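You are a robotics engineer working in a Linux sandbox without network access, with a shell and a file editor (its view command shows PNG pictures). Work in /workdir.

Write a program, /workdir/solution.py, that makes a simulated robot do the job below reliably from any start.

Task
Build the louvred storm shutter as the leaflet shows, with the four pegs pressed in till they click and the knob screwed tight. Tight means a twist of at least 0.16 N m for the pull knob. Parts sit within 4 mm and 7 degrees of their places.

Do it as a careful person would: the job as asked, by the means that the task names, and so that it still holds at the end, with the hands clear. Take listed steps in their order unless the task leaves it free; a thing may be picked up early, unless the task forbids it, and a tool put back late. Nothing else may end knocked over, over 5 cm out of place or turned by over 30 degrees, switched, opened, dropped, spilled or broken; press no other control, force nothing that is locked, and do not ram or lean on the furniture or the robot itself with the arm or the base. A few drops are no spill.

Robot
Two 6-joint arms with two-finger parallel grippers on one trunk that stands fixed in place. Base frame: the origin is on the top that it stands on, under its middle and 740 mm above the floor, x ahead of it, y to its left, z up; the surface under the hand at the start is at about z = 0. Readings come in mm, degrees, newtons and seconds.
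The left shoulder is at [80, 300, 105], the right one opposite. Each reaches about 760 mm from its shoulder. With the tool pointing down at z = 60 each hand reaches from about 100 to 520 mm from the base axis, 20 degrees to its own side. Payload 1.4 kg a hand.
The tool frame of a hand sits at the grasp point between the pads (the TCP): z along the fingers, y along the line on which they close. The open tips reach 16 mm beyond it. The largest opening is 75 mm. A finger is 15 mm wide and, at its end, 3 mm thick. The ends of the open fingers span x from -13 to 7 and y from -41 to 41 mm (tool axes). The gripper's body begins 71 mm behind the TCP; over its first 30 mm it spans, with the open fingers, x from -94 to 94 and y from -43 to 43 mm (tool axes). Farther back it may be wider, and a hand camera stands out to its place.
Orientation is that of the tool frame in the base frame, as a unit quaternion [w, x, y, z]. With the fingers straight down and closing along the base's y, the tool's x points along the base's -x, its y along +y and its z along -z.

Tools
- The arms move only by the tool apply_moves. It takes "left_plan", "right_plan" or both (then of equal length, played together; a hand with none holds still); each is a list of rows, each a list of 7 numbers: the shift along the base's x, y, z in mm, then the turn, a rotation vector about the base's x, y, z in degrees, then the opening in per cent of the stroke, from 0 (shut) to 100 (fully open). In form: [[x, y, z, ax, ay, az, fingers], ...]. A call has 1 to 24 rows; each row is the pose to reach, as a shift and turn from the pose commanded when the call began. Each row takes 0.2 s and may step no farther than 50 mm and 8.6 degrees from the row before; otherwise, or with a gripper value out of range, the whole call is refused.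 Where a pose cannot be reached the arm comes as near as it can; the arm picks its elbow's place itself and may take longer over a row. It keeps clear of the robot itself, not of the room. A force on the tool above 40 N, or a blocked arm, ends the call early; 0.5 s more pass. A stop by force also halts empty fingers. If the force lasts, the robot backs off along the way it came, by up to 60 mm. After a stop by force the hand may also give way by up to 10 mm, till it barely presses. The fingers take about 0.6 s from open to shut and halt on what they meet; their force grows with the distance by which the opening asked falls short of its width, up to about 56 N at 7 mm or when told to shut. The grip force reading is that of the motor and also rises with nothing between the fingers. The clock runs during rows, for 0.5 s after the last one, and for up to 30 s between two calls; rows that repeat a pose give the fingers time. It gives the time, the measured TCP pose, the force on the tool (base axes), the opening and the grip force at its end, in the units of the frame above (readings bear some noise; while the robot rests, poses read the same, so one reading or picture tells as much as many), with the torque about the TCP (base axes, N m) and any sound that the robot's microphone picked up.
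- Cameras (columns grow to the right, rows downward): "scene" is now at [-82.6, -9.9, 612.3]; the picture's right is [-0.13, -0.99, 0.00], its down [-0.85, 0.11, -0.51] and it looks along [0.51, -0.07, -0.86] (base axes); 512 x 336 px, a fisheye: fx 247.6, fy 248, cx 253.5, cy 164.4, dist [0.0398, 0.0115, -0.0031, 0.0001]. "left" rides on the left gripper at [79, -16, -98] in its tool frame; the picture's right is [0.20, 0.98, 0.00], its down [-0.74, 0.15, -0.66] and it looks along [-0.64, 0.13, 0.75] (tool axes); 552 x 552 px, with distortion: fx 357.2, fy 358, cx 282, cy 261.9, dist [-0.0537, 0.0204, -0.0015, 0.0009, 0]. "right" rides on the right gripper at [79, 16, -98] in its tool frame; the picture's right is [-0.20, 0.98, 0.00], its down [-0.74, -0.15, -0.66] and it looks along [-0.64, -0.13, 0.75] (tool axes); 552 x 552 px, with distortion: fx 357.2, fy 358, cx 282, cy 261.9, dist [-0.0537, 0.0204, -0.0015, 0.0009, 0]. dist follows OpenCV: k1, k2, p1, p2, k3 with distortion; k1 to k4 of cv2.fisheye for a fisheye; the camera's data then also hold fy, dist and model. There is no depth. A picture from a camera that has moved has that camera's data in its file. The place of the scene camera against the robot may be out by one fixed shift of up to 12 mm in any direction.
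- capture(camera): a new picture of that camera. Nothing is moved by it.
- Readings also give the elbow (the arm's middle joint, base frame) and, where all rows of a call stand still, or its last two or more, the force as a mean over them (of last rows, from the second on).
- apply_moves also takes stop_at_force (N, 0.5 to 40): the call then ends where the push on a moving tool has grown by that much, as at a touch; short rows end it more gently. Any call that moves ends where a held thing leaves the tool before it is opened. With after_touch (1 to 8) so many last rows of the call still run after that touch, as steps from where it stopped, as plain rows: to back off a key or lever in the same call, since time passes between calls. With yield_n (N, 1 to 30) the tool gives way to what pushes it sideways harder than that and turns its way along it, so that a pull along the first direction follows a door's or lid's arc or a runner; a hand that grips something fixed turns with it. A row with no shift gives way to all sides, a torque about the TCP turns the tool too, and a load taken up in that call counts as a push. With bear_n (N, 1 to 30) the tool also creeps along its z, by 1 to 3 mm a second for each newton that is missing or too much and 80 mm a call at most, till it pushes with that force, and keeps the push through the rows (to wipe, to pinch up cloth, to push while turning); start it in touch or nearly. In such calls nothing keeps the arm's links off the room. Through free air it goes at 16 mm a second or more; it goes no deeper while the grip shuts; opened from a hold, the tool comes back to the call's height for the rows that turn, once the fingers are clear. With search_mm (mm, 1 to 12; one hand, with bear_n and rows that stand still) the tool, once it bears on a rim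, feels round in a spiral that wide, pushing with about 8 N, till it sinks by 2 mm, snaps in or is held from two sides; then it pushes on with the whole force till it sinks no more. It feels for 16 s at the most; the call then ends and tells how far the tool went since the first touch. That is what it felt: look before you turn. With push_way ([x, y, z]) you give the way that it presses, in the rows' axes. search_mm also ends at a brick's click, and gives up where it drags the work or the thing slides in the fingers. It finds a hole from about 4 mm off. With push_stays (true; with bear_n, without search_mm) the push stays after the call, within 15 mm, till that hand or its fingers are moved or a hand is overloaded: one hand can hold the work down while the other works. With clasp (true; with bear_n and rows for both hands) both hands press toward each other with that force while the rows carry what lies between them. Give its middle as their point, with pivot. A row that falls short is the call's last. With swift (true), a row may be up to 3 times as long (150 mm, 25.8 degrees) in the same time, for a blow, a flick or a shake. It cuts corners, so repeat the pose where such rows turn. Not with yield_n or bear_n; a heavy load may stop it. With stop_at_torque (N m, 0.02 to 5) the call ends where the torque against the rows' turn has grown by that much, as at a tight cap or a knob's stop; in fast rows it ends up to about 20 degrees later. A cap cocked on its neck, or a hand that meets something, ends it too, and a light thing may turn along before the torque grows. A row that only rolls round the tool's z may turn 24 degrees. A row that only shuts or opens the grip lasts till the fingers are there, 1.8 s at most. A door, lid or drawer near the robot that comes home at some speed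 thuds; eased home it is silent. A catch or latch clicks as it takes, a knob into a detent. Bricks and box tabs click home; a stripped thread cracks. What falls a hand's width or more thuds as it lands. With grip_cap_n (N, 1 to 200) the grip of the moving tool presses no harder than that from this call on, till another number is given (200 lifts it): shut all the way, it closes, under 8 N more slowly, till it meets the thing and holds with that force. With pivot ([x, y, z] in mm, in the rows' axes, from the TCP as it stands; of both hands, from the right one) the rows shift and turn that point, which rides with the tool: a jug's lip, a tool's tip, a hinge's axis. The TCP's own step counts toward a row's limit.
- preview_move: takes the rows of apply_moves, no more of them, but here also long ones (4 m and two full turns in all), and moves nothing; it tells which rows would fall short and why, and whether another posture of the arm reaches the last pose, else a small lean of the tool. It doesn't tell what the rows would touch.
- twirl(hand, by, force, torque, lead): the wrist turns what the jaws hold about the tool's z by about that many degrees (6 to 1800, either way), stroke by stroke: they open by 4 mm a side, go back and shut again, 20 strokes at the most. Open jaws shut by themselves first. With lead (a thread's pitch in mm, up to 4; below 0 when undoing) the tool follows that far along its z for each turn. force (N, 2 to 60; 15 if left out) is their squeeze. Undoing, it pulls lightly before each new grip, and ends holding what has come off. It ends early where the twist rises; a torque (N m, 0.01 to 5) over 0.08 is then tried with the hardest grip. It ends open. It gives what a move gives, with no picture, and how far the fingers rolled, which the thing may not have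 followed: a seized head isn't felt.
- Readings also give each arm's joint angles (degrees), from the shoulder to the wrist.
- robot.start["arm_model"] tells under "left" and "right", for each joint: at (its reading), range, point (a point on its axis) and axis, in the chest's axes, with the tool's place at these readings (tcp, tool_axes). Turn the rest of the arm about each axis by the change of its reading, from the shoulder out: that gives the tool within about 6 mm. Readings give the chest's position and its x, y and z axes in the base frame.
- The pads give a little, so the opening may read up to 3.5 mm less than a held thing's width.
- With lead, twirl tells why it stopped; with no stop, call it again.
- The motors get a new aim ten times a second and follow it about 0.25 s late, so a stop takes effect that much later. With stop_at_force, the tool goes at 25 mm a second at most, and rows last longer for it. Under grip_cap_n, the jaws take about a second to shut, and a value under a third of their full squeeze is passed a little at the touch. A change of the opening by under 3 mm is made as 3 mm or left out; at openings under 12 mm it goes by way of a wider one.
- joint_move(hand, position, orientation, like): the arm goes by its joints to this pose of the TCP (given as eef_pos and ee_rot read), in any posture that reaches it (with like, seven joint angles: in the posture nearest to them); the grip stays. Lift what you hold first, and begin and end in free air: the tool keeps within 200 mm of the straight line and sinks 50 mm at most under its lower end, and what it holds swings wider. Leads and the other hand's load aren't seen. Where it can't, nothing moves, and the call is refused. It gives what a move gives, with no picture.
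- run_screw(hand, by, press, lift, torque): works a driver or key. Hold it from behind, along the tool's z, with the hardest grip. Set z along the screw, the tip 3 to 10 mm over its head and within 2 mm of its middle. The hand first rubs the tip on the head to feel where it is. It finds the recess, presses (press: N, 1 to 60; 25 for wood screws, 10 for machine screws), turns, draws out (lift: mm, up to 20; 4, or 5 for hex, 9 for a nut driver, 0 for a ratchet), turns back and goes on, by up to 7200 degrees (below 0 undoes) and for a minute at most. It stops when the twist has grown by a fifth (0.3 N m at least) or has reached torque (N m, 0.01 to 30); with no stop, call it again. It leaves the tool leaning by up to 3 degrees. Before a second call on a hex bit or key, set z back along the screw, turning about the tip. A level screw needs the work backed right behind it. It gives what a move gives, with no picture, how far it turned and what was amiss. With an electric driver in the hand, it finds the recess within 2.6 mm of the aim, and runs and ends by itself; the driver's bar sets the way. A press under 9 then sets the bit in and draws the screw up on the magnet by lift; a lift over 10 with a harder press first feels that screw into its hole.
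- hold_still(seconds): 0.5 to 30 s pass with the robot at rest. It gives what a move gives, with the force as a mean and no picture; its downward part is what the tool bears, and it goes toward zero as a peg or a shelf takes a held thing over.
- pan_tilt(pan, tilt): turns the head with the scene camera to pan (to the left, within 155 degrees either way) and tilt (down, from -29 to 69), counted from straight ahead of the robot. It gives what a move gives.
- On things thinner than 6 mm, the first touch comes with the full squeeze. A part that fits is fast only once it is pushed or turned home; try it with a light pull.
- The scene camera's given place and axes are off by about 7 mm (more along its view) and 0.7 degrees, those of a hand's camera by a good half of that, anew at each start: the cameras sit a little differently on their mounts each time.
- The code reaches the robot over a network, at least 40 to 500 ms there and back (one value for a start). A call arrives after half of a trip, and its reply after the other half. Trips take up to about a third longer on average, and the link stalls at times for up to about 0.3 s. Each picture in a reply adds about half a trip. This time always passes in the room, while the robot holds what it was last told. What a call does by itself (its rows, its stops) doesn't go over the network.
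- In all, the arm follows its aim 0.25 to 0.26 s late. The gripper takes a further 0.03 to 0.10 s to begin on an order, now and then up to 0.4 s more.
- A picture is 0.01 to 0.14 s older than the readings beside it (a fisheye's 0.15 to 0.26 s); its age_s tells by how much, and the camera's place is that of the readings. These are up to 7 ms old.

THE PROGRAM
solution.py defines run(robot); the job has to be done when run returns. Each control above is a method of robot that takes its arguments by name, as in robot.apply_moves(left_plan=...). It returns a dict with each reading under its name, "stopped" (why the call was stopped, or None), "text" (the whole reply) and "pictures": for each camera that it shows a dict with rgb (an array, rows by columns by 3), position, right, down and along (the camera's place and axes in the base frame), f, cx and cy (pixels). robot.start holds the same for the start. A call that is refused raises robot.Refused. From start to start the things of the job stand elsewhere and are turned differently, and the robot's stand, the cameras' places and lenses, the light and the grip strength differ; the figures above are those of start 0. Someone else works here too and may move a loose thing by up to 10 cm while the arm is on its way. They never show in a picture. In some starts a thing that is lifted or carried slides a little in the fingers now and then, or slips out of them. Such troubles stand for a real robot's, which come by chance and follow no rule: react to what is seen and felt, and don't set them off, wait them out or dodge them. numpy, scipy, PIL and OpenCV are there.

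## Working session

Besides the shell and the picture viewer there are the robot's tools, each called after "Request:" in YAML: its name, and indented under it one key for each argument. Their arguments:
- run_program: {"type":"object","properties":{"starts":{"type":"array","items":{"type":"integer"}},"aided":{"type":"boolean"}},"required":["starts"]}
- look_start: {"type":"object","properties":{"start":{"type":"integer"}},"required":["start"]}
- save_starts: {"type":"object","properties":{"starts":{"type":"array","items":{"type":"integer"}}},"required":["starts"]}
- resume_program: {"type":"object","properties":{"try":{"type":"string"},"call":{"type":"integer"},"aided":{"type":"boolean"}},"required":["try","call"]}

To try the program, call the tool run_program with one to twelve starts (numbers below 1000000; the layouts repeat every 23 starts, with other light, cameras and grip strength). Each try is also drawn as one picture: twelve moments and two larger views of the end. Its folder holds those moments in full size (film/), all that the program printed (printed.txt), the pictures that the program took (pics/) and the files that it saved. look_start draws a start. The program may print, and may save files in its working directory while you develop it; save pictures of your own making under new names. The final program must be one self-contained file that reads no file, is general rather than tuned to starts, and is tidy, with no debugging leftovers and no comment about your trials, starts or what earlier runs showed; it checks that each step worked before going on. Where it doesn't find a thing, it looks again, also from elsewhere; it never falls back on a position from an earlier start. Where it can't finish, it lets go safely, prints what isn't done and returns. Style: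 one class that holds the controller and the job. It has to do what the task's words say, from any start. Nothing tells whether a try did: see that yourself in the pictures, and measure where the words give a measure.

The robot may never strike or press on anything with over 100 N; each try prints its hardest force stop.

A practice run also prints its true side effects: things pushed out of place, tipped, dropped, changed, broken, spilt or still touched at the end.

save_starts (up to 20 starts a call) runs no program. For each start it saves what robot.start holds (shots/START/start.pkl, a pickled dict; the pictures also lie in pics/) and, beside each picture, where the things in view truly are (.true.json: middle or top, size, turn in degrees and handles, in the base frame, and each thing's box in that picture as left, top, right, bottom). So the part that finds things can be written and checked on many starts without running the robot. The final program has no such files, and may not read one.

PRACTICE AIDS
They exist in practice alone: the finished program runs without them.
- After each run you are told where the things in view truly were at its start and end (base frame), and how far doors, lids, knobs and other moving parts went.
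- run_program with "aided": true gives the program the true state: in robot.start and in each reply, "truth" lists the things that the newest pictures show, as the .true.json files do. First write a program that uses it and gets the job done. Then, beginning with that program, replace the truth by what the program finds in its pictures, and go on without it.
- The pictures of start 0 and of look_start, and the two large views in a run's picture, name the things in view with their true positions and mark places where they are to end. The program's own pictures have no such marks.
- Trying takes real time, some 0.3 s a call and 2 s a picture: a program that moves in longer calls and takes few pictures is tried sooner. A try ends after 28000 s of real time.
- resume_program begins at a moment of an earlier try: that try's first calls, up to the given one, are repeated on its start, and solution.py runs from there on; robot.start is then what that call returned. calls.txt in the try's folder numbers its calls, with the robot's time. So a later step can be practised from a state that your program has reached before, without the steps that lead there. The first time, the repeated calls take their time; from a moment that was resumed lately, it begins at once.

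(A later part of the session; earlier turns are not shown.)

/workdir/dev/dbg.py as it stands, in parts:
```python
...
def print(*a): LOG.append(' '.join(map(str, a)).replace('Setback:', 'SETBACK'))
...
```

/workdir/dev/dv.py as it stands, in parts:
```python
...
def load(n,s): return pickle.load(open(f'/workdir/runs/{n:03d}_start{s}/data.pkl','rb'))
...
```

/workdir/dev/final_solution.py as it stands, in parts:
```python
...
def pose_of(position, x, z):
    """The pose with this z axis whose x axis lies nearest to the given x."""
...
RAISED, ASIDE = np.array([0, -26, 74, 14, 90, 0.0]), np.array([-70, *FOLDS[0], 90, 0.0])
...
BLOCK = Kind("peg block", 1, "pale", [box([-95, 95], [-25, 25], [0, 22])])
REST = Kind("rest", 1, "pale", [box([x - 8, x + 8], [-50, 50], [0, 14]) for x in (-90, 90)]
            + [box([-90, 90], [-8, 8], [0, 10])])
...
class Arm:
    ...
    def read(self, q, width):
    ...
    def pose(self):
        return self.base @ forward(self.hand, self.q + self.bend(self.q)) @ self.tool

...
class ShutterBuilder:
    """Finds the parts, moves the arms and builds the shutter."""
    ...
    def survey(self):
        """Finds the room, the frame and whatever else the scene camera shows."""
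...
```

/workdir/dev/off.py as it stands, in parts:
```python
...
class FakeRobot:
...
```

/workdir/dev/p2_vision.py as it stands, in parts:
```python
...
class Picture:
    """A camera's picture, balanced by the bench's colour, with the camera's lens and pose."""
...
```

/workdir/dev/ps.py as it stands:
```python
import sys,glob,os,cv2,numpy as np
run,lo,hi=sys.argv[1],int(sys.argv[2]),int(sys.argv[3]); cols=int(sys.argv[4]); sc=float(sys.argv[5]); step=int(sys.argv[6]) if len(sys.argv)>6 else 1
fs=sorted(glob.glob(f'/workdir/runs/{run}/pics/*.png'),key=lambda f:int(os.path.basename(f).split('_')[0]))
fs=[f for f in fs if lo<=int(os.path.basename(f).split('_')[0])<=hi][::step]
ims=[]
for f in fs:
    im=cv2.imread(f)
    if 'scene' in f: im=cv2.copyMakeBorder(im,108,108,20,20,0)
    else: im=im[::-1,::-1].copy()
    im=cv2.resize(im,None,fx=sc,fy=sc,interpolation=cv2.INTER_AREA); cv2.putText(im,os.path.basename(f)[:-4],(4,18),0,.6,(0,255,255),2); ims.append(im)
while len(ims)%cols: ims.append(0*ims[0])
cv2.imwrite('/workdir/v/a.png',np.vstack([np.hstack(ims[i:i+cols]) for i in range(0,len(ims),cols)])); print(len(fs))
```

View /workdir/v/a.png

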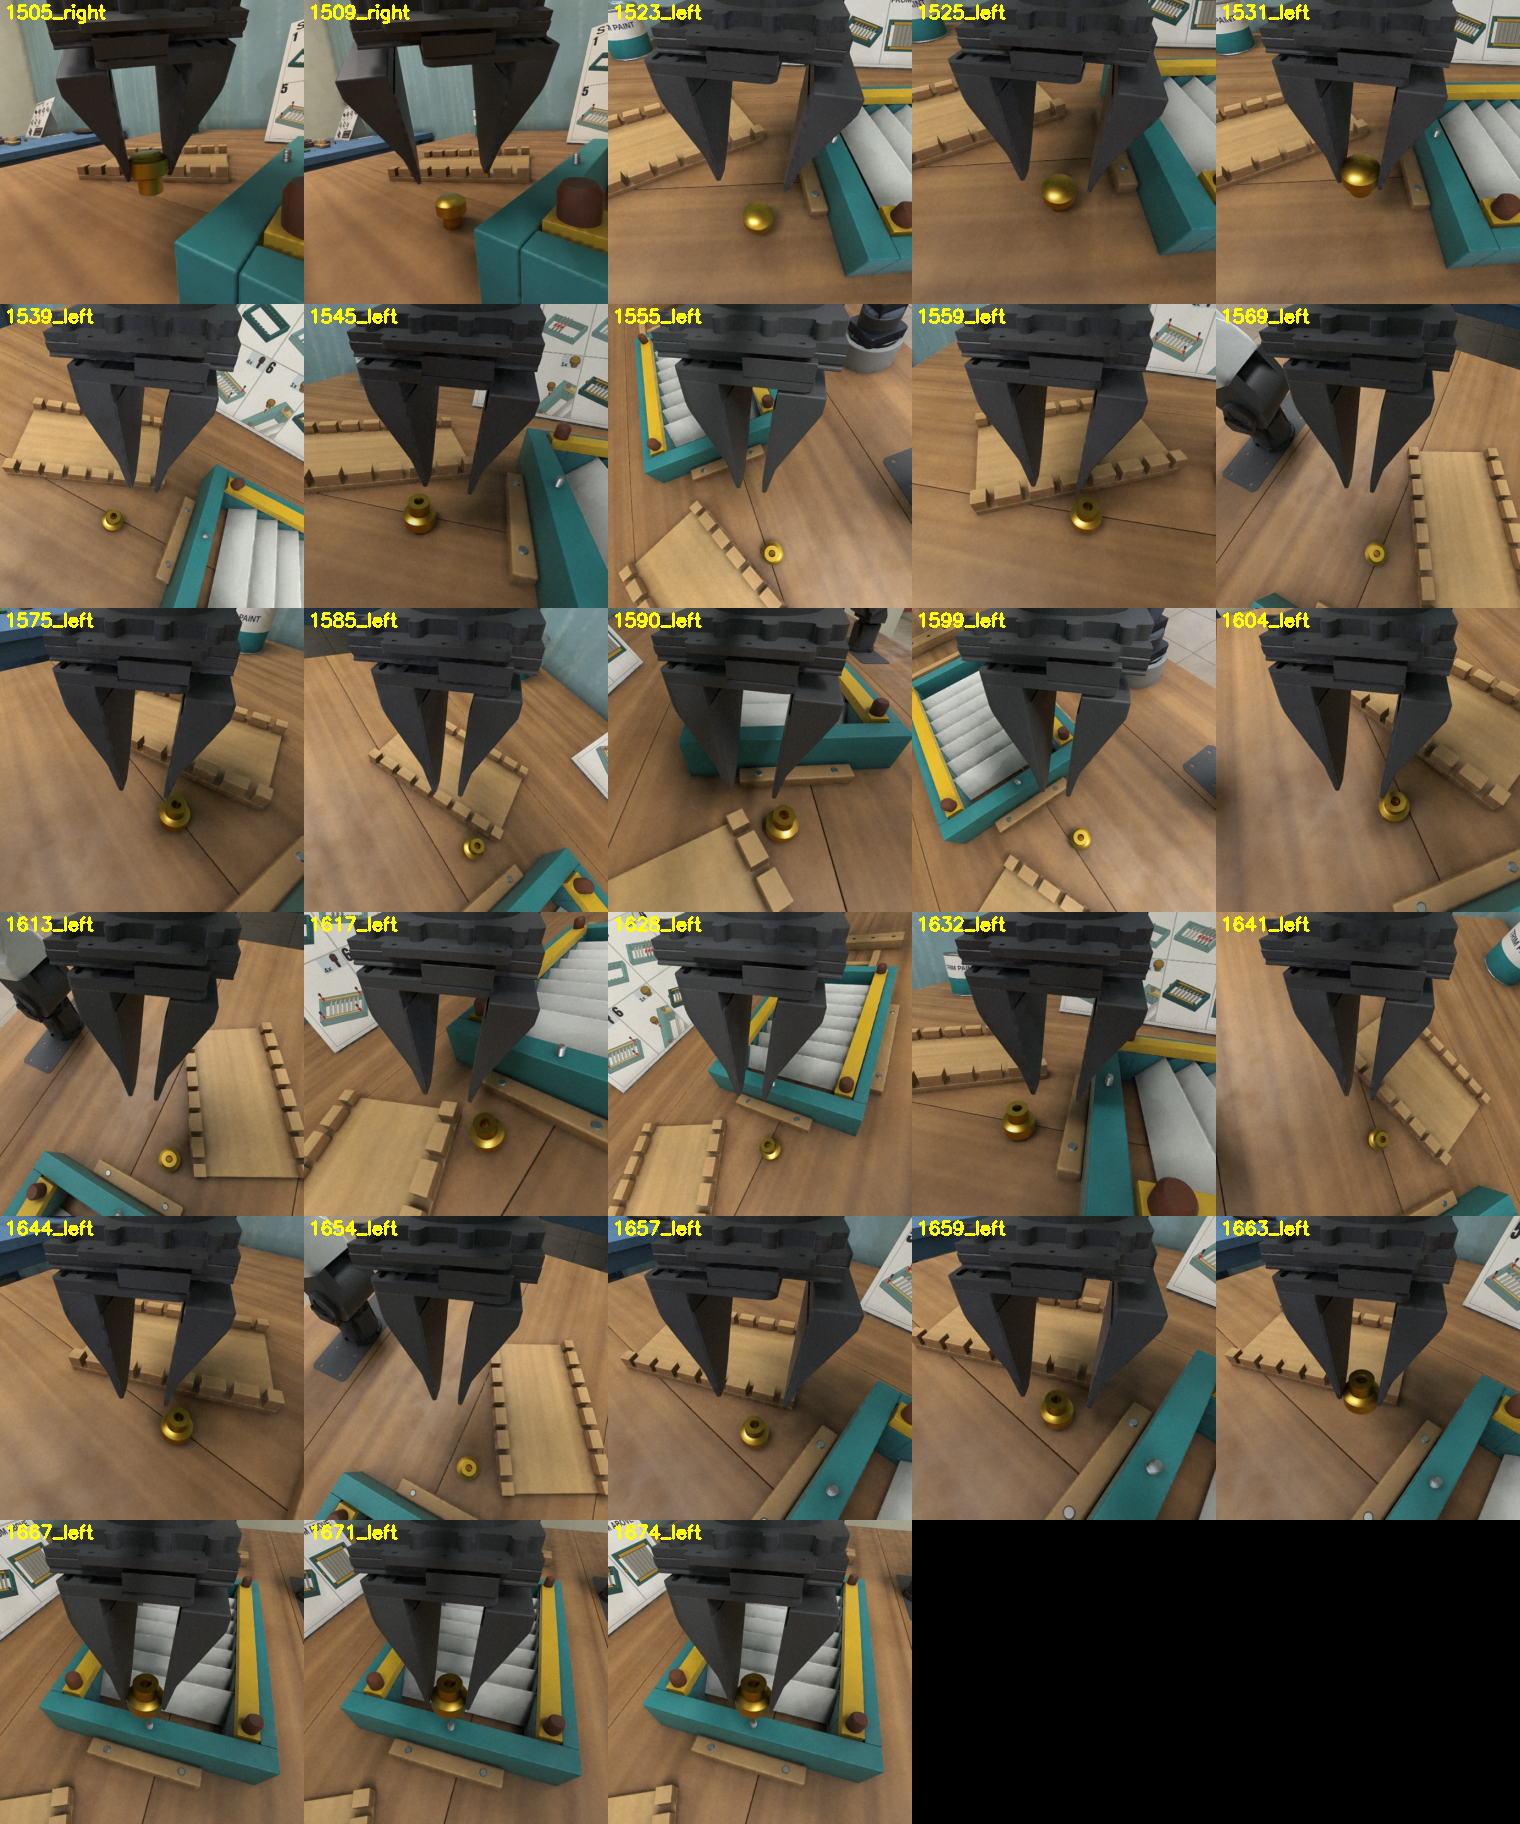

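```bash
cd /workdir/dev; cat off.py; cat x20.py; cat ck.py; cat sm.py; cat lg.sh; ls ../runs/053_start136/pics/*scene.png; cat ../runs/053_start136/pics/$(ls ../runs/053_start136/pics | grep scene.json | head -1); grep -n "pan_tilt" ../runs/053_start136/calls.txt
```

```text
# offline harness: loads the dev parts
import pickle,glob,json,os,sys,time
for f in ('p1_geom','p2_vision','p3_things','p4_arm'): pass
exec(''.join(open(f'/workdir/dev/{f}.py').read() for f in ('p1_geom','p2_vision','p3_things','p4_arm','p5_motion','p6_seeing','p7_job','p8_build')))
np.set_printoptions(precision=2,suppress=True,linewidth=170)
class FakeRobot:
    Refused=KeyError
    def __init__(s,q): s.start={h+'_joint angles':np.insert(q,2,0) for h in HANDS}; s.start.update({h+'_width':75. for h in HANDS}); s.start['text']=''
def grid(ims,cols,out='/workdir/v/a.png'):
    ims=list(ims)
    H=max(i.shape[0] for i in ims);W=max(i.shape[1] for i in ims)
    ims=[cv2.copyMakeBorder(i,0,H-i.shape[0],0,W-i.shape[1],0) for i in ims]
    while len(ims)%cols: ims.append(ims[0]*0)
    cv2.imwrite(out,np.vstack([np.hstack(ims[i:i+cols]) for i in range(0,len(ims),cols)]))
def mapimage(b,pics,k=.6):
    best=np.ones(MAP.shape[:2]); im=np.zeros(MAP.shape,np.float32)
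    for p in pics:
        px=p.project(MAP+12*Z); off=np.abs(2*px/(p.size-1)-1).max(-1); u=off<best; best[u]=off[u]; im[u]=p.sample(p.rgb,px)[u]
    im=np.clip(im[...,::-1]*1.3,0,255).astype(np.uint8)
    for t in b.things:
        if t.shape in (TRUNK,FRAME): continue
        for so in t.shape.solids[:1 if t.shape is LEAFLET else 9]:
            P=(apply(t.pose,so)[:,1::-1]-MAP[0,0,1::-1])/CELL
            cv2.polylines(im,[cv2.convexHull((P*8).astype(np.int32))],True,(0,255,0) if t.shape is not PEG else (255,255,0),1,cv2.LINE_AA,3)
    c=int((b.frame.pose[1,3]+1100)/2); im=im[:,max(c-390,0):c+300]
    return cv2.resize(im[::-1,::-1],None,fx=k,fy=k,interpolation=cv2.INTER_AREA)

SH={k.name:k for k in (FRAME,SLAT,STRIP,PEG,KNOB,RACK,BLOCK,REST)}; SH.update(leaflet=LEAFLET,trunk=TRUNK,wall=WALL,holder=HOLDER,battens=BATTENS,stud=STUD)
def layout(n):
    b=ShutterBuilder(FakeRobot(RAISED)); L=pickle.load(open(f'/workdir/dev/lay{n}.pkl','rb')); b.bench=L[-1][1]
    b.things=[Thing(SH[k],T@turn(X*-30*(k=='leaflet'))) for k,T in L[:-1]]; b.frame=b.all_of(FRAME)[0]; b.lay_out_seats()
    for a in b.arms: a.errors*=0
    if b.all_of(RACK): b.unpack(b.all_of(RACK)[0])
    return b
def chain_text(b,chain):
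    o=[]
    for c in chain[1:-1]:
        if isinstance(c,Place): o.append('@')
        else:
            gs=chain[0].kind.grasps; o.append(c[0].hand[0].upper()+str(gs.index(c[1]) if c[1] in gs else 'h'))
    return '>'.join(o)
import zlib
_src=open('/workdir/dev/dbg.py').read(); exec(_src[_src.index('def statics'):_src.index('CK = None')])
def ckload(run,name,index=0):
    d=sorted(glob.glob(f'/workdir/runs/*{run}*'),key=len)[0]
    f=sorted(glob.glob(f'{d}/ck_*_{name}.bin'),key=lambda f:int(f.split('ck_')[1].split('_')[0]))[index]
    b=ShutterBuilder(FakeRobot(RAISED)); b.__dict__.update(undump(open(f,'rb').read())); [x.__dict__.setdefault('trail', []) for x in b.arms]; [x.__dict__.setdefault('shaky', False) for x in b.things]; return b
def why(b,part,seat):
    kind=part.shape
    print('part',part.pose[:3,3],'x',part.pose[:3,0],'z',part.pose[:3,2],'sure',part.sure,'r',[round(length((part.pose[:3,3]-arm_base(h))[:2])) for h in HANDS])
    print('  near',[(getattr(t.shape,'name','?'),t.pose[:3,3].round().tolist(),round(heading(t.pose[:3,0]))) for t in b.things if t is not part and length(t.pose[:2,3]-part.pose[:2,3])<230])
    for nm,place in (('pick',Place(kind,part.pose)),('seat',seat)):
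        for a in b.arms:
            room=b.room(a,[part]); o=[]
            for gi,g in enumerate(kind.grasps):
                if place is seat and not g.final: continue
                t=b.tools_at(place,g); e=b.ease(a,t).min() if len(t) else np.inf
                if e<np.inf: o.append(f'{gi}:{e:.1f}/{b.best_tool(a,room,place,g)[0]:.1f}')
            print('  ',nm,a.hand,' '.join(o))
def stored(run,n):
    d=sorted(glob.glob(f'/workdir/runs/*{run}*'),key=len)[0]
    if d not in _ST: _ST[d]=pickle.load(open(d+'/store.pkl','rb'))
    e=next(e for e in _ST[d] if e['n']==n); return e,Picture(e['data'],e['pose'],e['balance'])
_ST={}

def _balks(self,arm,path,opening):
    o=[]
    for q in path:
        balls=tool_balls(arm.hand,opening,forward(arm.hand,q)); o.append((self.guard.distances(balls[:,:3])-balls[:,3]).min()<-16)
    return np.array(o)
ShutterBuilder.balks=_balks
class Dev(Dev):
    def build(s):
        for seat in s.seats:
            if not seat.done: s.persist(s.fill, seat, tries=5); break
import sys,glob,base64
# ck.py RUN seatname -> ck_.py
f=sorted(glob.glob(f'/workdir/runs/*{sys.argv[1]}*/ck_*_{sys.argv[2]}.bin'),key=lambda f:int(f.split('ck_')[1].split('_')[0]))[int(sys.argv[3]) if len(sys.argv)>3 else 0]
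n=int(f.split('ck_')[1].split('_')[0]); open('/workdir/dev/ck_.py','w').write(f'CK = {base64.b64encode(open(f,"rb").read())!r}\nCK_CALL = {n}\n'); print(f.split('/')[3],'call',n)
# sm.py RUN : one line per try with seats and setbacks
import sys,glob,re
for d in sorted(glob.glob(f'/workdir/runs/*{sys.argv[1]}*')):
    o=[]; last=None
    for i,l in enumerate(open(d+'/log.txt'),1):
        m=re.match(r'(slat|cover strip|peg|knob) ?(\d?) t(\d+)',l)
        if m: cur=m[1].split()[-1][:3]+m[2]; t=m[3]
        elif l.startswith('SETBACK'):
            txt=l[8:].strip().replace('the ','').replace('camera does not make out','cam no').replace('cover ',''); tag=cur if 'cur' in dir() else 'prep'
            o.append(f'{tag if tag!=last else ""}[{i}] {txt}'); last=tag
        elif l.startswith(('END','Not done','The shutter','Traceback','Error')): o.append(l.strip())
    if 'cur' in dir(): del cur
    print(d.split('/')[-1],'; '.join(o))
# lg.sh RUN from to : compact log
d=$(ls -d /workdir/runs/*$1 2>/dev/null | head -1); [ -z "$d" ] && d=$(ls -d /workdir/runs/*$1* | head -1)
cut -c1-${4:-130} $d/log.txt | sed -n "$2,$3p" | grep -v 'frame ok' | grep -v balks | grep -v "\['stops so far" | sed 's/  */ /g; s/\[ /[/g; s/ [0-9.]*s$//; s/cover //'
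../runs/053_start136/pics/000_scene.png
../runs/053_start136/pics/012_scene.png
../runs/053_start136/pics/411_scene.png
../runs/053_start136/pics/609_scene.png
{"position": [-78.2, -24.4, 619.9], "right": [-0.2853, -0.9584, 0.0], "down": [-0.7731, 0.2301, -0.5911], "along": [0.5665, -0.1686, -0.8066], "f": 247.6, "cx": 253.5, "cy": 164.4, "fy": 248.0, "dist": [0.0398, 0.0115, -0.0031, 0.0001], "model": "fisheye", "age_s": 0.217}7:7 18.4 s pan_tilt
362:362 675.0 s pan_tilt
553:553 1019.8 s pan_tilt
```

```bash
cd /workdir/dev; python - <<'EOF'
import glob,os,cv2,numpy as np
fs=sorted(glob.glob('/workdir/runs/053_start136/pics/*scene.png'),key=lambda f:int(os.path.basename(f).split('_')[0]))
ims=[]
for f in fs:
    im=cv2.resize(cv2.imread(f),None,fx=1.4,fy=1.4); cv2.putText(im,os.path.basename(f)[:-4],(4,18),0,.6,(0,255,255),2); ims.append(im)
while len(ims)%2: ims.append(0*ims[0])
cv2.imwrite('/workdir/v/a.png',np.vstack([np.hstack(ims[i:i+2]) for i in range(0,len(ims),2)]))
EOF
```

```text
(no output)
```

View /workdir/v/a.png

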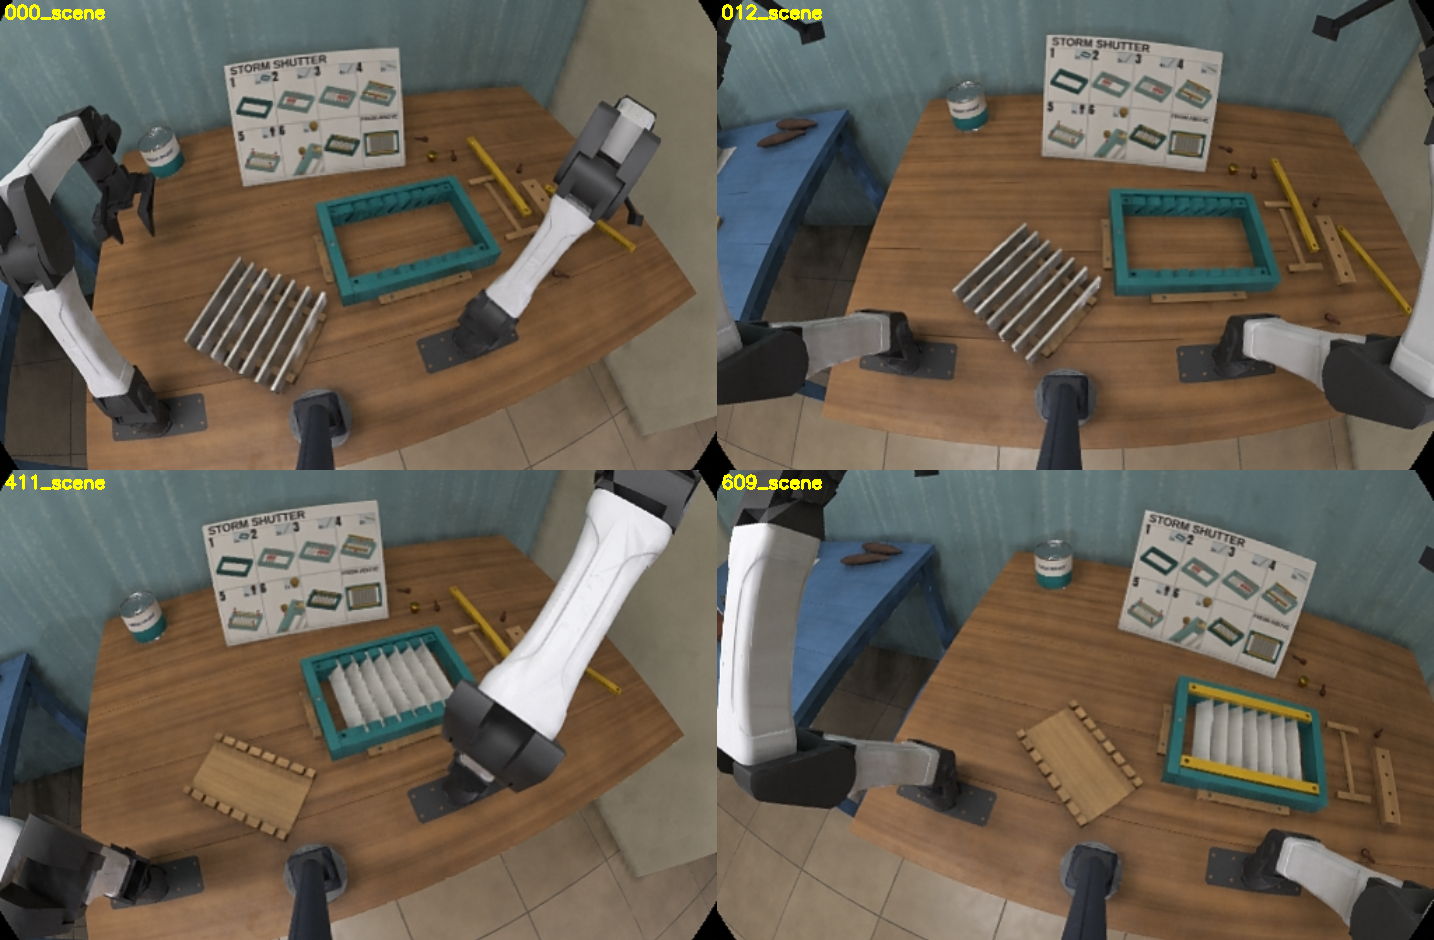

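```bash
cd /workdir/dev; cat >> off.py <<'EOF'
def heading(v): return math.degrees(math.atan2(v[1], v[0]))
def loadpic(f):
    d=json.load(open(f[:-4]+'.json')); d['rgb']=cv2.imread(f)[...,::-1].copy(); return d
def picfiles(run,cam=''):
    return sorted(glob.glob(f'/workdir/runs/{run}/pics/*{cam}.png'),key=lambda f:int(os.path.basename(f).split('_')[0]))
EOF
cat > t58.py <<'EOF'
exec(open('off.py').read())
for run in sys.argv[1:]:
    b=ShutterBuilder(FakeRobot(RAISED))
    for f,az in zip(picfiles(run,'scene')[1:],itertools.cycle([0,-55,0,-55,0])):
        d=loadpic(f)
        for a in b.arms: a.q=np.append(az,RAISED[1:])
        b.overview=lambda: Picture(d,pose_of(d['position'],d['right'],d['along']))
        b.survey()
        print(run,os.path.basename(f),[(t.shape.name,t.pose[:2,3].round().tolist(),round(heading(t.pose[:3,0])),round(float(t.score),2)) for t in b.things if t.shape in (BLOCK,REST)])
EOF
python t58.py 053_start136 053_start139 053_start140 053_start133
```

```text
053_start136 012_scene.png [('peg block', [274.0, -636.0], 1, 0.82), ('rest', [320.0, -520.0], 0, 0.52)]
053_start136 411_scene.png [('peg block', [274.0, -636.0], 1, 0.82), ('rest', [320.0, -520.0], 0, 0.52)]
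053_start136 609_scene.png [('peg block', [274.0, -636.0], 1, 0.82), ('rest', [320.0, -524.0], 0, 0.61)]
053_start139 011_scene.png [('peg block', [310.0, -750.0], -3, 0.73)]
053_start139 396_scene.png [('peg block', [310.0, -750.0], -3, 0.73), ('rest', [224.0, -34.0], 54, 0.38)]
053_start139 473_scene.png [('peg block', [308.0, -750.0], 1, 0.82), ('rest', [334.0, -620.0], 0, 0.65)]
053_start139 962_scene.png [('peg block', [308.0, -750.0], 1, 0.82), ('rest', [334.0, -620.0], 0, 0.65)]
053_start139 1166_scene.png [('peg block', [308.0, -750.0], 1, 0.82), ('rest', [334.0, -620.0], 0, 0.65)]
053_start140 011_scene.png [('peg block', [298.0, -644.0], -3, 0.84)]
053_start140 372_scene.png [('peg block', [298.0, -644.0], -3, 0.84), ('rest', [370.0, 76.0], 76, 0.33)]
053_start140 472_scene.png [('peg block', [298.0, -644.0], -3, 0.84), ('rest', [340.0, -526.0], 0, 0.6)]
053_start140 1327_scene.png [('peg block', [298.0, -644.0], -3, 0.84), ('rest', [340.0, -526.0], 0, 0.6)]
053_start133 011_scene.png [('peg block', [296.0, -632.0], 1, 0.83), ('rest', [362.0, -516.0], 4, 0.54)]
053_start133 415_scene.png [('peg block', [296.0, -632.0], 1, 0.83), ('rest', [362.0, -516.0], 4, 0.54)]
053_start133 523_scene.png [('peg block', [296.0, -630.0], 1, 0.83), ('rest', [362.0, -516.0], 4, 0.61)]
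053_start133 1178_scene.png [('peg block', [296.0, -630.0], 1, 0.83), ('rest', [362.0, -516.0], 4, 0.65)]
```

```bash
cd /workdir/runs; for d in 048_* 052_*; do echo -n "$d rest ok $(grep -c ' rest ok' $d/log.txt) no $(grep -c ' rest NO' $d/log.txt) block ok $(grep -c 'block ok' $d/log.txt) no $(grep -c 'block NO' $d/log.txt) | "; grep ' rest ' $d/log.txt | grep '#' | awk '{printf "%s %s %s; ", $4,$5,$6}'; echo; done; cd ../dev; python sm.py 048 | grep -i "way\|force" | cut -c1-400; python sm.py 045 | grep -i "in way\|force" | cut -c1-400
```

```text
048_start107 rest ok 2 no 1 block ok 2 no 1 | NO n114 0.50/0.4; ok n130 0.55/0.4; ok n199 0.65/0.4; 
048_start108 rest ok 0 no 0 block ok 2 no 0 | 
048_start110 rest ok 4 no 0 block ok 3 no 0 | ok n178 0.56/0.6; ok n198 0.59/0.6; ok n204 0.60/0.6; ok n196 0.56/0.6; 
048_start111 rest ok 0 no 0 block ok 0 no 1 | 
048_start112 rest ok 2 no 0 block ok 3 no 0 | ok n207 0.62/0.6; ok n199 0.61/0.6; 
048_start113 rest ok 1 no 1 block ok 0 no 0 | ok n206 0.57/0.6; NO n102 0.54/0.6; 
048_start114 rest ok 3 no 4 block ok 2 no 2 | NO n111 0.43/0.4; ok n191 0.61/0.5; ok n134 0.64/0.5; NO n128 0.50/0.5; NO n102 0.41/0.4; NO n170 0.49/0.5; ok n207 0.68/0.6; 
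048_start115 rest ok 0 no 0 block ok 1 no 0 | 
048_start116 rest ok 0 no 0 block ok 0 no 0 | 
048_start117 rest ok 0 no 0 block ok 3 no 0 | 
048_start122 rest ok 0 no 0 block ok 0 no 2 | 
048_start126 rest ok 1 no 0 block ok 0 no 2 | ok n214 0.81/0.7; 
052_start120 rest ok 0 no 0 block ok 3 no 0 | 
052_start121 rest ok 0 no 0 block ok 0 no 0 | 
052_start123 rest ok 0 no 1 block ok 1 no 0 | NO n131 0.44/0.4; 
052_start124 rest ok 1 no 2 block ok 1 no 2 | NO n109 0.50/0.5; ok n127 0.72/0.6; NO n160 0.45/0.4; 
052_start125 rest ok 0 no 0 block ok 2 no 0 | 
052_start127 rest ok 0 no 0 block ok 1 no 0 | 
052_start128 rest ok 3 no 3 block ok 2 no 0 | NO n151 0.42/0.5; NO n153 0.45/0.4; NO n123 0.53/0.5; ok n205 0.85/0.7; ok n102 0.75/1.0; ok n171 0.62/0.6; 
052_start129 rest ok 0 no 0 block ok 3 no 1 | 
052_start130 rest ok 5 no 3 block ok 5 no 1 | NO n92 0.46/0.4; NO n165 0.54/0.5; ok n197 0.62/0.4; NO n115 0.39/0.4; ok n154 0.59/0.6; ok n212 0.59/0.6; ok n193 0.57/0.5; ok n193 0.56/0.6; 
052_start132 rest ok 0 no 0 block ok 0 no 1 | 
052_start147 rest ok 3 no 6 block ok 0 no 6 | NO n140 0.53/0.6; NO n140 0.40/0.4; NO n146 0.39/0.4; ok n185 0.64/0.4; NO n147 0.41/0.4; ok n118 0.56/0.4; ok n188 0.65/0.4; NO n142 0.38/0.5; NO n159 0.45/0.6; 
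052_start149 rest ok 1 no 0 block ok 0 no 4 | ok n243 0.74/0.6; 
048_start113 peg2[331] something is in way of right hand; The shutter is built.; END t 2218.3
048_start114 sla3[71] neither hand's camera makes out slat; [79] neither hand's camera makes out slat; [87] neither hand's camera makes out slat; [95] neither hand's camera makes out slat; [104] something is in way of right hand; str1[279] right hand missed strip; str2[325] right arm was stopped: stopped in row 7 (right hand): held thing left tool; commanded pose is now measured one; peg1[448] peg
048_start115 str1[280] right arm was stopped: out of reach; peg2[729] right arm was stopped: stopped in row 5 (right hand): force on tool passed its limit at 40 N (readings are from after stop); commanded pose is now measured one; [736] peg is not where it was; peg3[938] something is in way of right hand; peg4[1149] right arm was stopped: out of reach; The shutter is built.; END t 2522.4
048_start117 str1[210] right arm was stopped: stopped in row 7 (right hand): held thing left tool; commanded pose is now measured one; peg2[339] something is in way of right hand; The shutter is built.; END t 1893.2
045_start104 str2[233] strip is not where it was; peg3[428] something is in way of right hand; The shutter is built.; END t 1984.3
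045_start105 peg1[291] peg is not where it was; peg3[428] right arm was stopped: out of reach; [441] peg is not where it was; peg4[509] no hand can bring a peg to its seat; [566] something is in way of left hand; The shutter is built.; END t 1865.6
045_start109 peg4[479] something is in way of right hand; [686] right arm was stopped: out of reach; [708] right hand missed peg; [719] peg is not in its seat; [786] a peg is nowhere to be seen; [852] a peg is nowhere to be seen; [876] no hand can bring a peg to its seat; [893] no hand can bring a peg to its seat; [917] no hand can bring a peg to its seat; [933] no hand can bring a peg to its seat
045_start95 sla7[186] something is in way of right hand; [196] right hand missed slat; [206] right hand missed slat; The shutter is built.; END t 1761.7
```

```bash
cd /workdir/runs; grep -n "force\|stop" 053_start139/calls.txt | head; grep -n "force\|stop" 053_start140/calls.txt | head; sed -n 1,5p 053_start140/calls.txt; ls 053_start140/film
```

```text
1 0.8 s joint_move
2 1.7 s joint_move
3 6.6 s apply_moves
4 8.5 s apply_moves
5 13.3 s apply_moves
00_0s.png
01_50s.png
02_102s.png
03_192s.png
04_310s.png
05_488s.png
06_685s.png
07_814s.png
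08_1001s.png
09_1297s.png
10_1514s.png
11_1835s.png
```

```bash
cd /workdir/runs; grep ' rest ' 048_start110/log.txt 052_start147/log.txt 052_start128/log.txt | grep '#' | cut -c1-140; cat ../dev/ms.py
```

```text
048_start110/log.txt:   #69 r rest ok n178 0.56/0.6 x7 d [ 0.9 -6.4 -0.1  0.  -0.   0.8] 0.5s
048_start110/log.txt:   #71 r rest ok n198 0.59/0.6 x3 d [-0.3  0.3  0.5 -0.1 -0.1  0. ] 0.2s
048_start110/log.txt:   #74 r rest ok n204 0.60/0.6 x3 d [-0.5  0.4 -0.7  0.   0.1 -0. ] 0.2s
048_start110/log.txt:   #75 r rest ok n196 0.56/0.6 x3 d [-1.4  2.5 -0.5  0.   0.1  0.1] 0.2s
052_start147/log.txt:   #92 r rest NO n140 0.53/0.6 x5 d [-0.4 -9.3 -0.  -0.   0.  -0.7] 0.4s
052_start147/log.txt:   #93 r rest NO n140 0.40/0.4 x7 d [-2.4 -8.1 -0.8 -0.1  0.1 -1.7] 0.6s
052_start147/log.txt:   #94 r rest NO n146 0.39/0.4 x6 d [-1.4 -5.9  0.  -0.  -0.  -1.6] 0.7s
052_start147/log.txt:   #95 r rest ok n185 0.64/0.4 x7 d [-1.6 -9.5 -0.2 -0.   0.  -1.8] 0.6s
052_start147/log.txt:   #96 r rest NO n147 0.41/0.4 x3 d [ 0.1 -0.4 -0.  -0.   0.  -0. ] 0.2s
052_start147/log.txt:   #97 r rest ok n118 0.56/0.4 x3 d [-0.8 -0.  -0.4 -0.   0.1  0.2] 0.1s
052_start147/log.txt:   #98 r rest ok n188 0.65/0.4 x3 d [-0.3  0.5 -0.1 -0.   0.   0. ] 0.1s
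052_start147/log.txt:   #106 r rest NO n142 0.38/0.5 x3 d [ 0.8  0.9  0.1 -0.  -0.  -0.1] 0.2s
052_start147/log.txt:   #107 r rest NO n159 0.45/0.6 x3 d [ 1.1  0.8  0.  -0.  -0.  -0.1] 0.1s
052_start128/log.txt:   #80 r rest NO n151 0.42/0.5 x7 d [-2.8  3.1 -0.3  0.   0.  -0.8] 0.6s
052_start128/log.txt:   #81 r rest NO n153 0.45/0.4 x6 d [-0.8  2.3  0.2 -0.  -0.  -0.8] 0.5s
052_start128/log.txt:   #143 r rest NO n123 0.53/0.5 x8 d [-2.3  0.2  0.   0.   0.  -0.8] 0.6s
052_start128/log.txt:   #164 r rest ok n205 0.85/0.7 x1 d [-2.5 -1.6 -0.1 -0.   0.  -0.9] 0.1s
052_start128/log.txt:   #169 r rest ok n102 0.75/1.0 x3 d [ 0.2 -0.8 -0.1 -0.   0.  -0.2] 0.1s
052_start128/log.txt:   #171 r rest ok n171 0.62/0.6 x3 d [-0.6  1.6 -0.4  0.   0.   0.2] 0.1s
# ms.py cols scale RUN:n,n RUN:n ... : overlay sheet over several runs
import sys,glob,cv2,numpy as np
cols,k=int(sys.argv[1]),float(sys.argv[2]); ims=[]
for a in sys.argv[3:]:
    r,ns=a.split(':'); run=sorted(glob.glob(f'/workdir/runs/*{r}*'),key=len)[0]
    for n in ns.split(','):
        im=cv2.imread(f'{run}/d{int(n):03d}.jpg')
        if im.shape[0]==552: im=im[80:]
        im=cv2.resize(im,None,fx=k,fy=k,interpolation=cv2.INTER_AREA); cv2.putText(im,f'{r[-2:]}:{n}',(4,14),0,.5,(0,255,255),1); ims.append(im)
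H=max(i.shape[0] for i in ims);W=max(i.shape[1] for i in ims)
ims=[cv2.copyMakeBorder(i,0,H-i.shape[0],0,W-i.shape[1],0) for i in ims]
while len(ims)%cols: ims.append(ims[0]*0)
cv2.imwrite('/workdir/v/a.png',np.vstack([np.hstack(ims[i:i+cols]) for i in range(0,len(ims),cols)]))
```

```bash
cd /workdir/dev; python ms.py 3 1 048_start110:69,71 052_start147:92,93 052_start128:164,80
```

```text
(no output)
```

View /workdir/v/a.png

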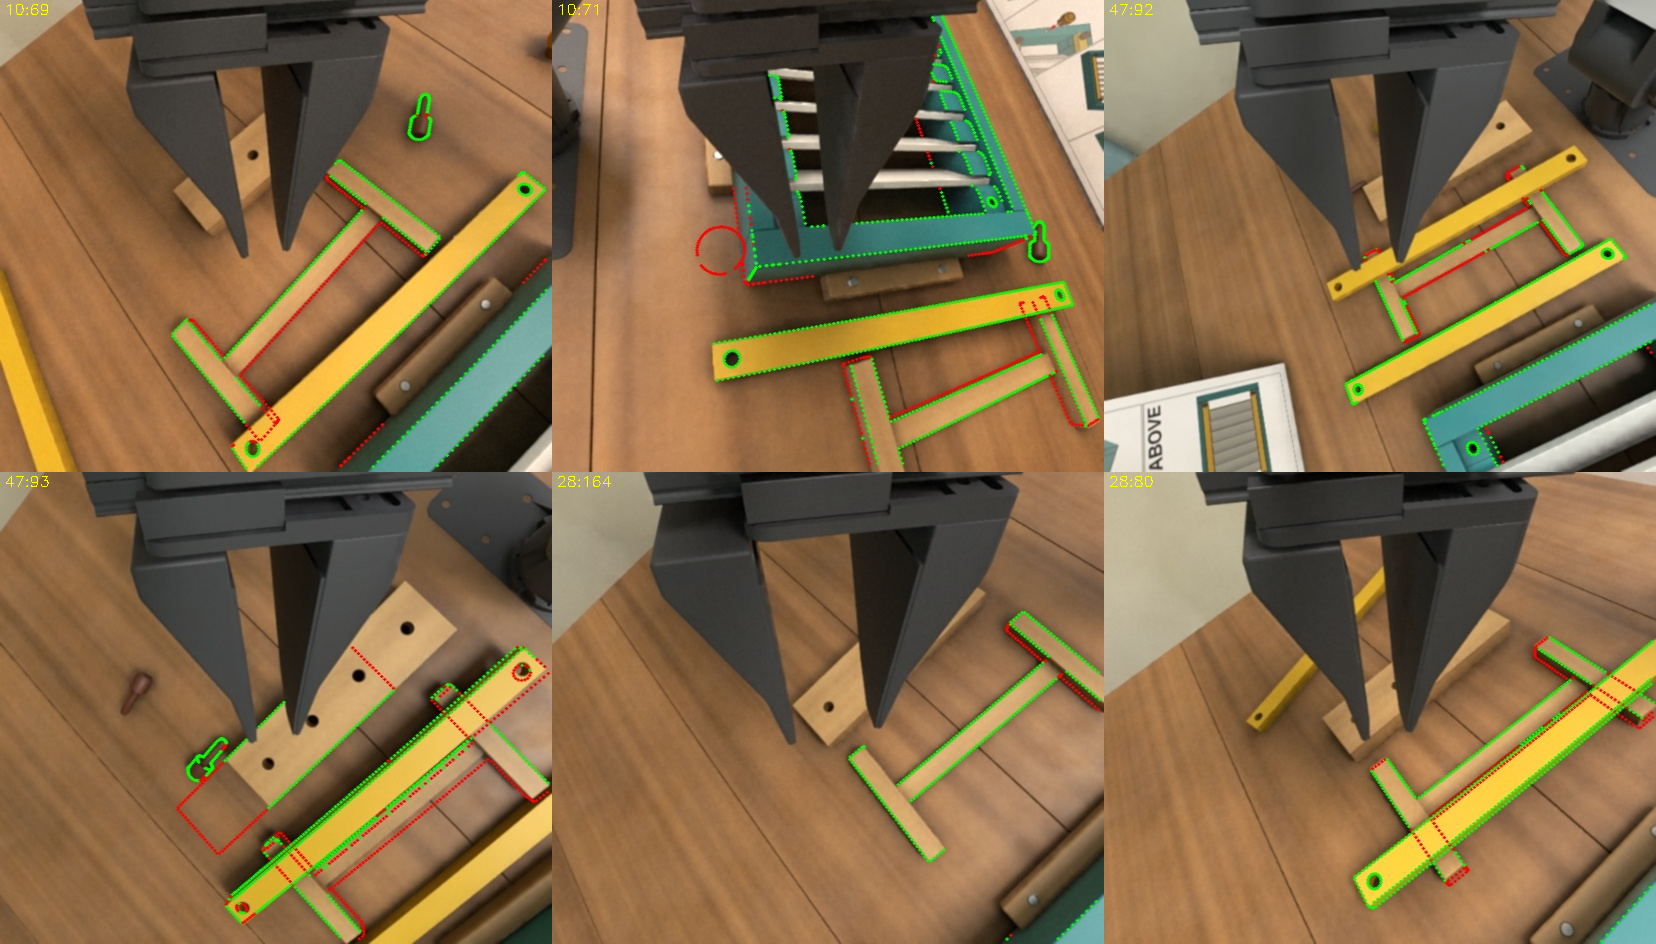

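```bash
cd /workdir/dev; cat > p2c.py <<'EOF'
import sys,glob,os
run=sys.argv[1]; calls=[l.split() for l in open(f'/workdir/runs/{run}/calls.txt') if 'capture' in l]
fs=sorted(glob.glob(f'/workdir/runs/{run}/pics/*.png'),key=lambda f:int(os.path.basename(f).split('_')[0])); fs=[f for f in fs if not os.path.basename(f).startswith('000')]
print(len(calls),len(fs))
for c,f in zip(calls,fs):
    if os.path.basename(f).split('_')[0] in sys.argv[2:]: print(os.path.basename(f),c[:2])
EOF
python p2c.py 053_start137 1539 1555; python p2c.py 053_start136 1201 1213 1216 1255 1260 1303 1310 1313; python ps.py 053_start136 1160 1320 5 0.5; ls x2*.py; cat x23.py x22.py | head -60
```

```text
224 224
1539_left.png ['1478', '1713.8']
1555_left.png ['1493', '1745.7']
217 217
1201_right.png ['1139', '1597.4']
1213_right.png ['1151', '1614.5']
1216_right.png ['1154', '1618.5']
1255_right.png ['1192', '1634.8']
1260_right.png ['1197', '1652.0']
1303_right.png ['1240', '1673.1']
1310_right.png ['1247', '1685.5']
1313_right.png ['1250', '1690.2']
16
x2.py
x20.py
x21.py
x22.py
x23.py
class Dev(Dev):
    def build(s):
        seat = next(x for x in s.seats if not x.done); L, R = s.arms
        real = s.robot.robot; last = {}
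        class Spy:
            Refused = real.Refused
            def __getattr__(_, n):
                def call(**k):
                    r = getattr(real, n)(**k); last['k'] = k; last['t'] = r['text']; last['r'] = r; return r
                return call
        s.robot = Spy()
        g = PEG.grasps[1]
        for roll in (75, 110):
            T = seat.pose @ turn(Z * roll) @ g.pose
            qs = L.joints(np.array([T, shift(45 * Z) @ T]), rough=True)
            b = ShutterBuilder.balks_at(s, L, [qs[-1], *qs], 22)
            _print(roll, b, last['t'][:500], list(last['r']))
            rows = last['k']['left_plan']
            away = np.array([-70, *FOLDS[0], 90, 0.0])
            path = [R.q + (away - R.q) * min((n + 1) / 5, 1) for n in range(len(rows))]
            other = [[*gap(R.aim, forward('right', q)).tolist(), 50.0] for q in path]
            _print('   both:', real.preview_move(left_plan=rows, right_plan=other)['text'][:600])
class Dev(Dev):
    sab = 0
    def sweep(s, arm, aims, pace=1.0, **o):
        r = super().sweep(arm, aims, pace, **o)
        if pace == 0.2 and len(aims) == 1 and not arm.load and not arm.opening:
            s.sab += 1
            if s.sab == 2: arm.barred.append(arm.q); raise Setback('forced')
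        return r
```

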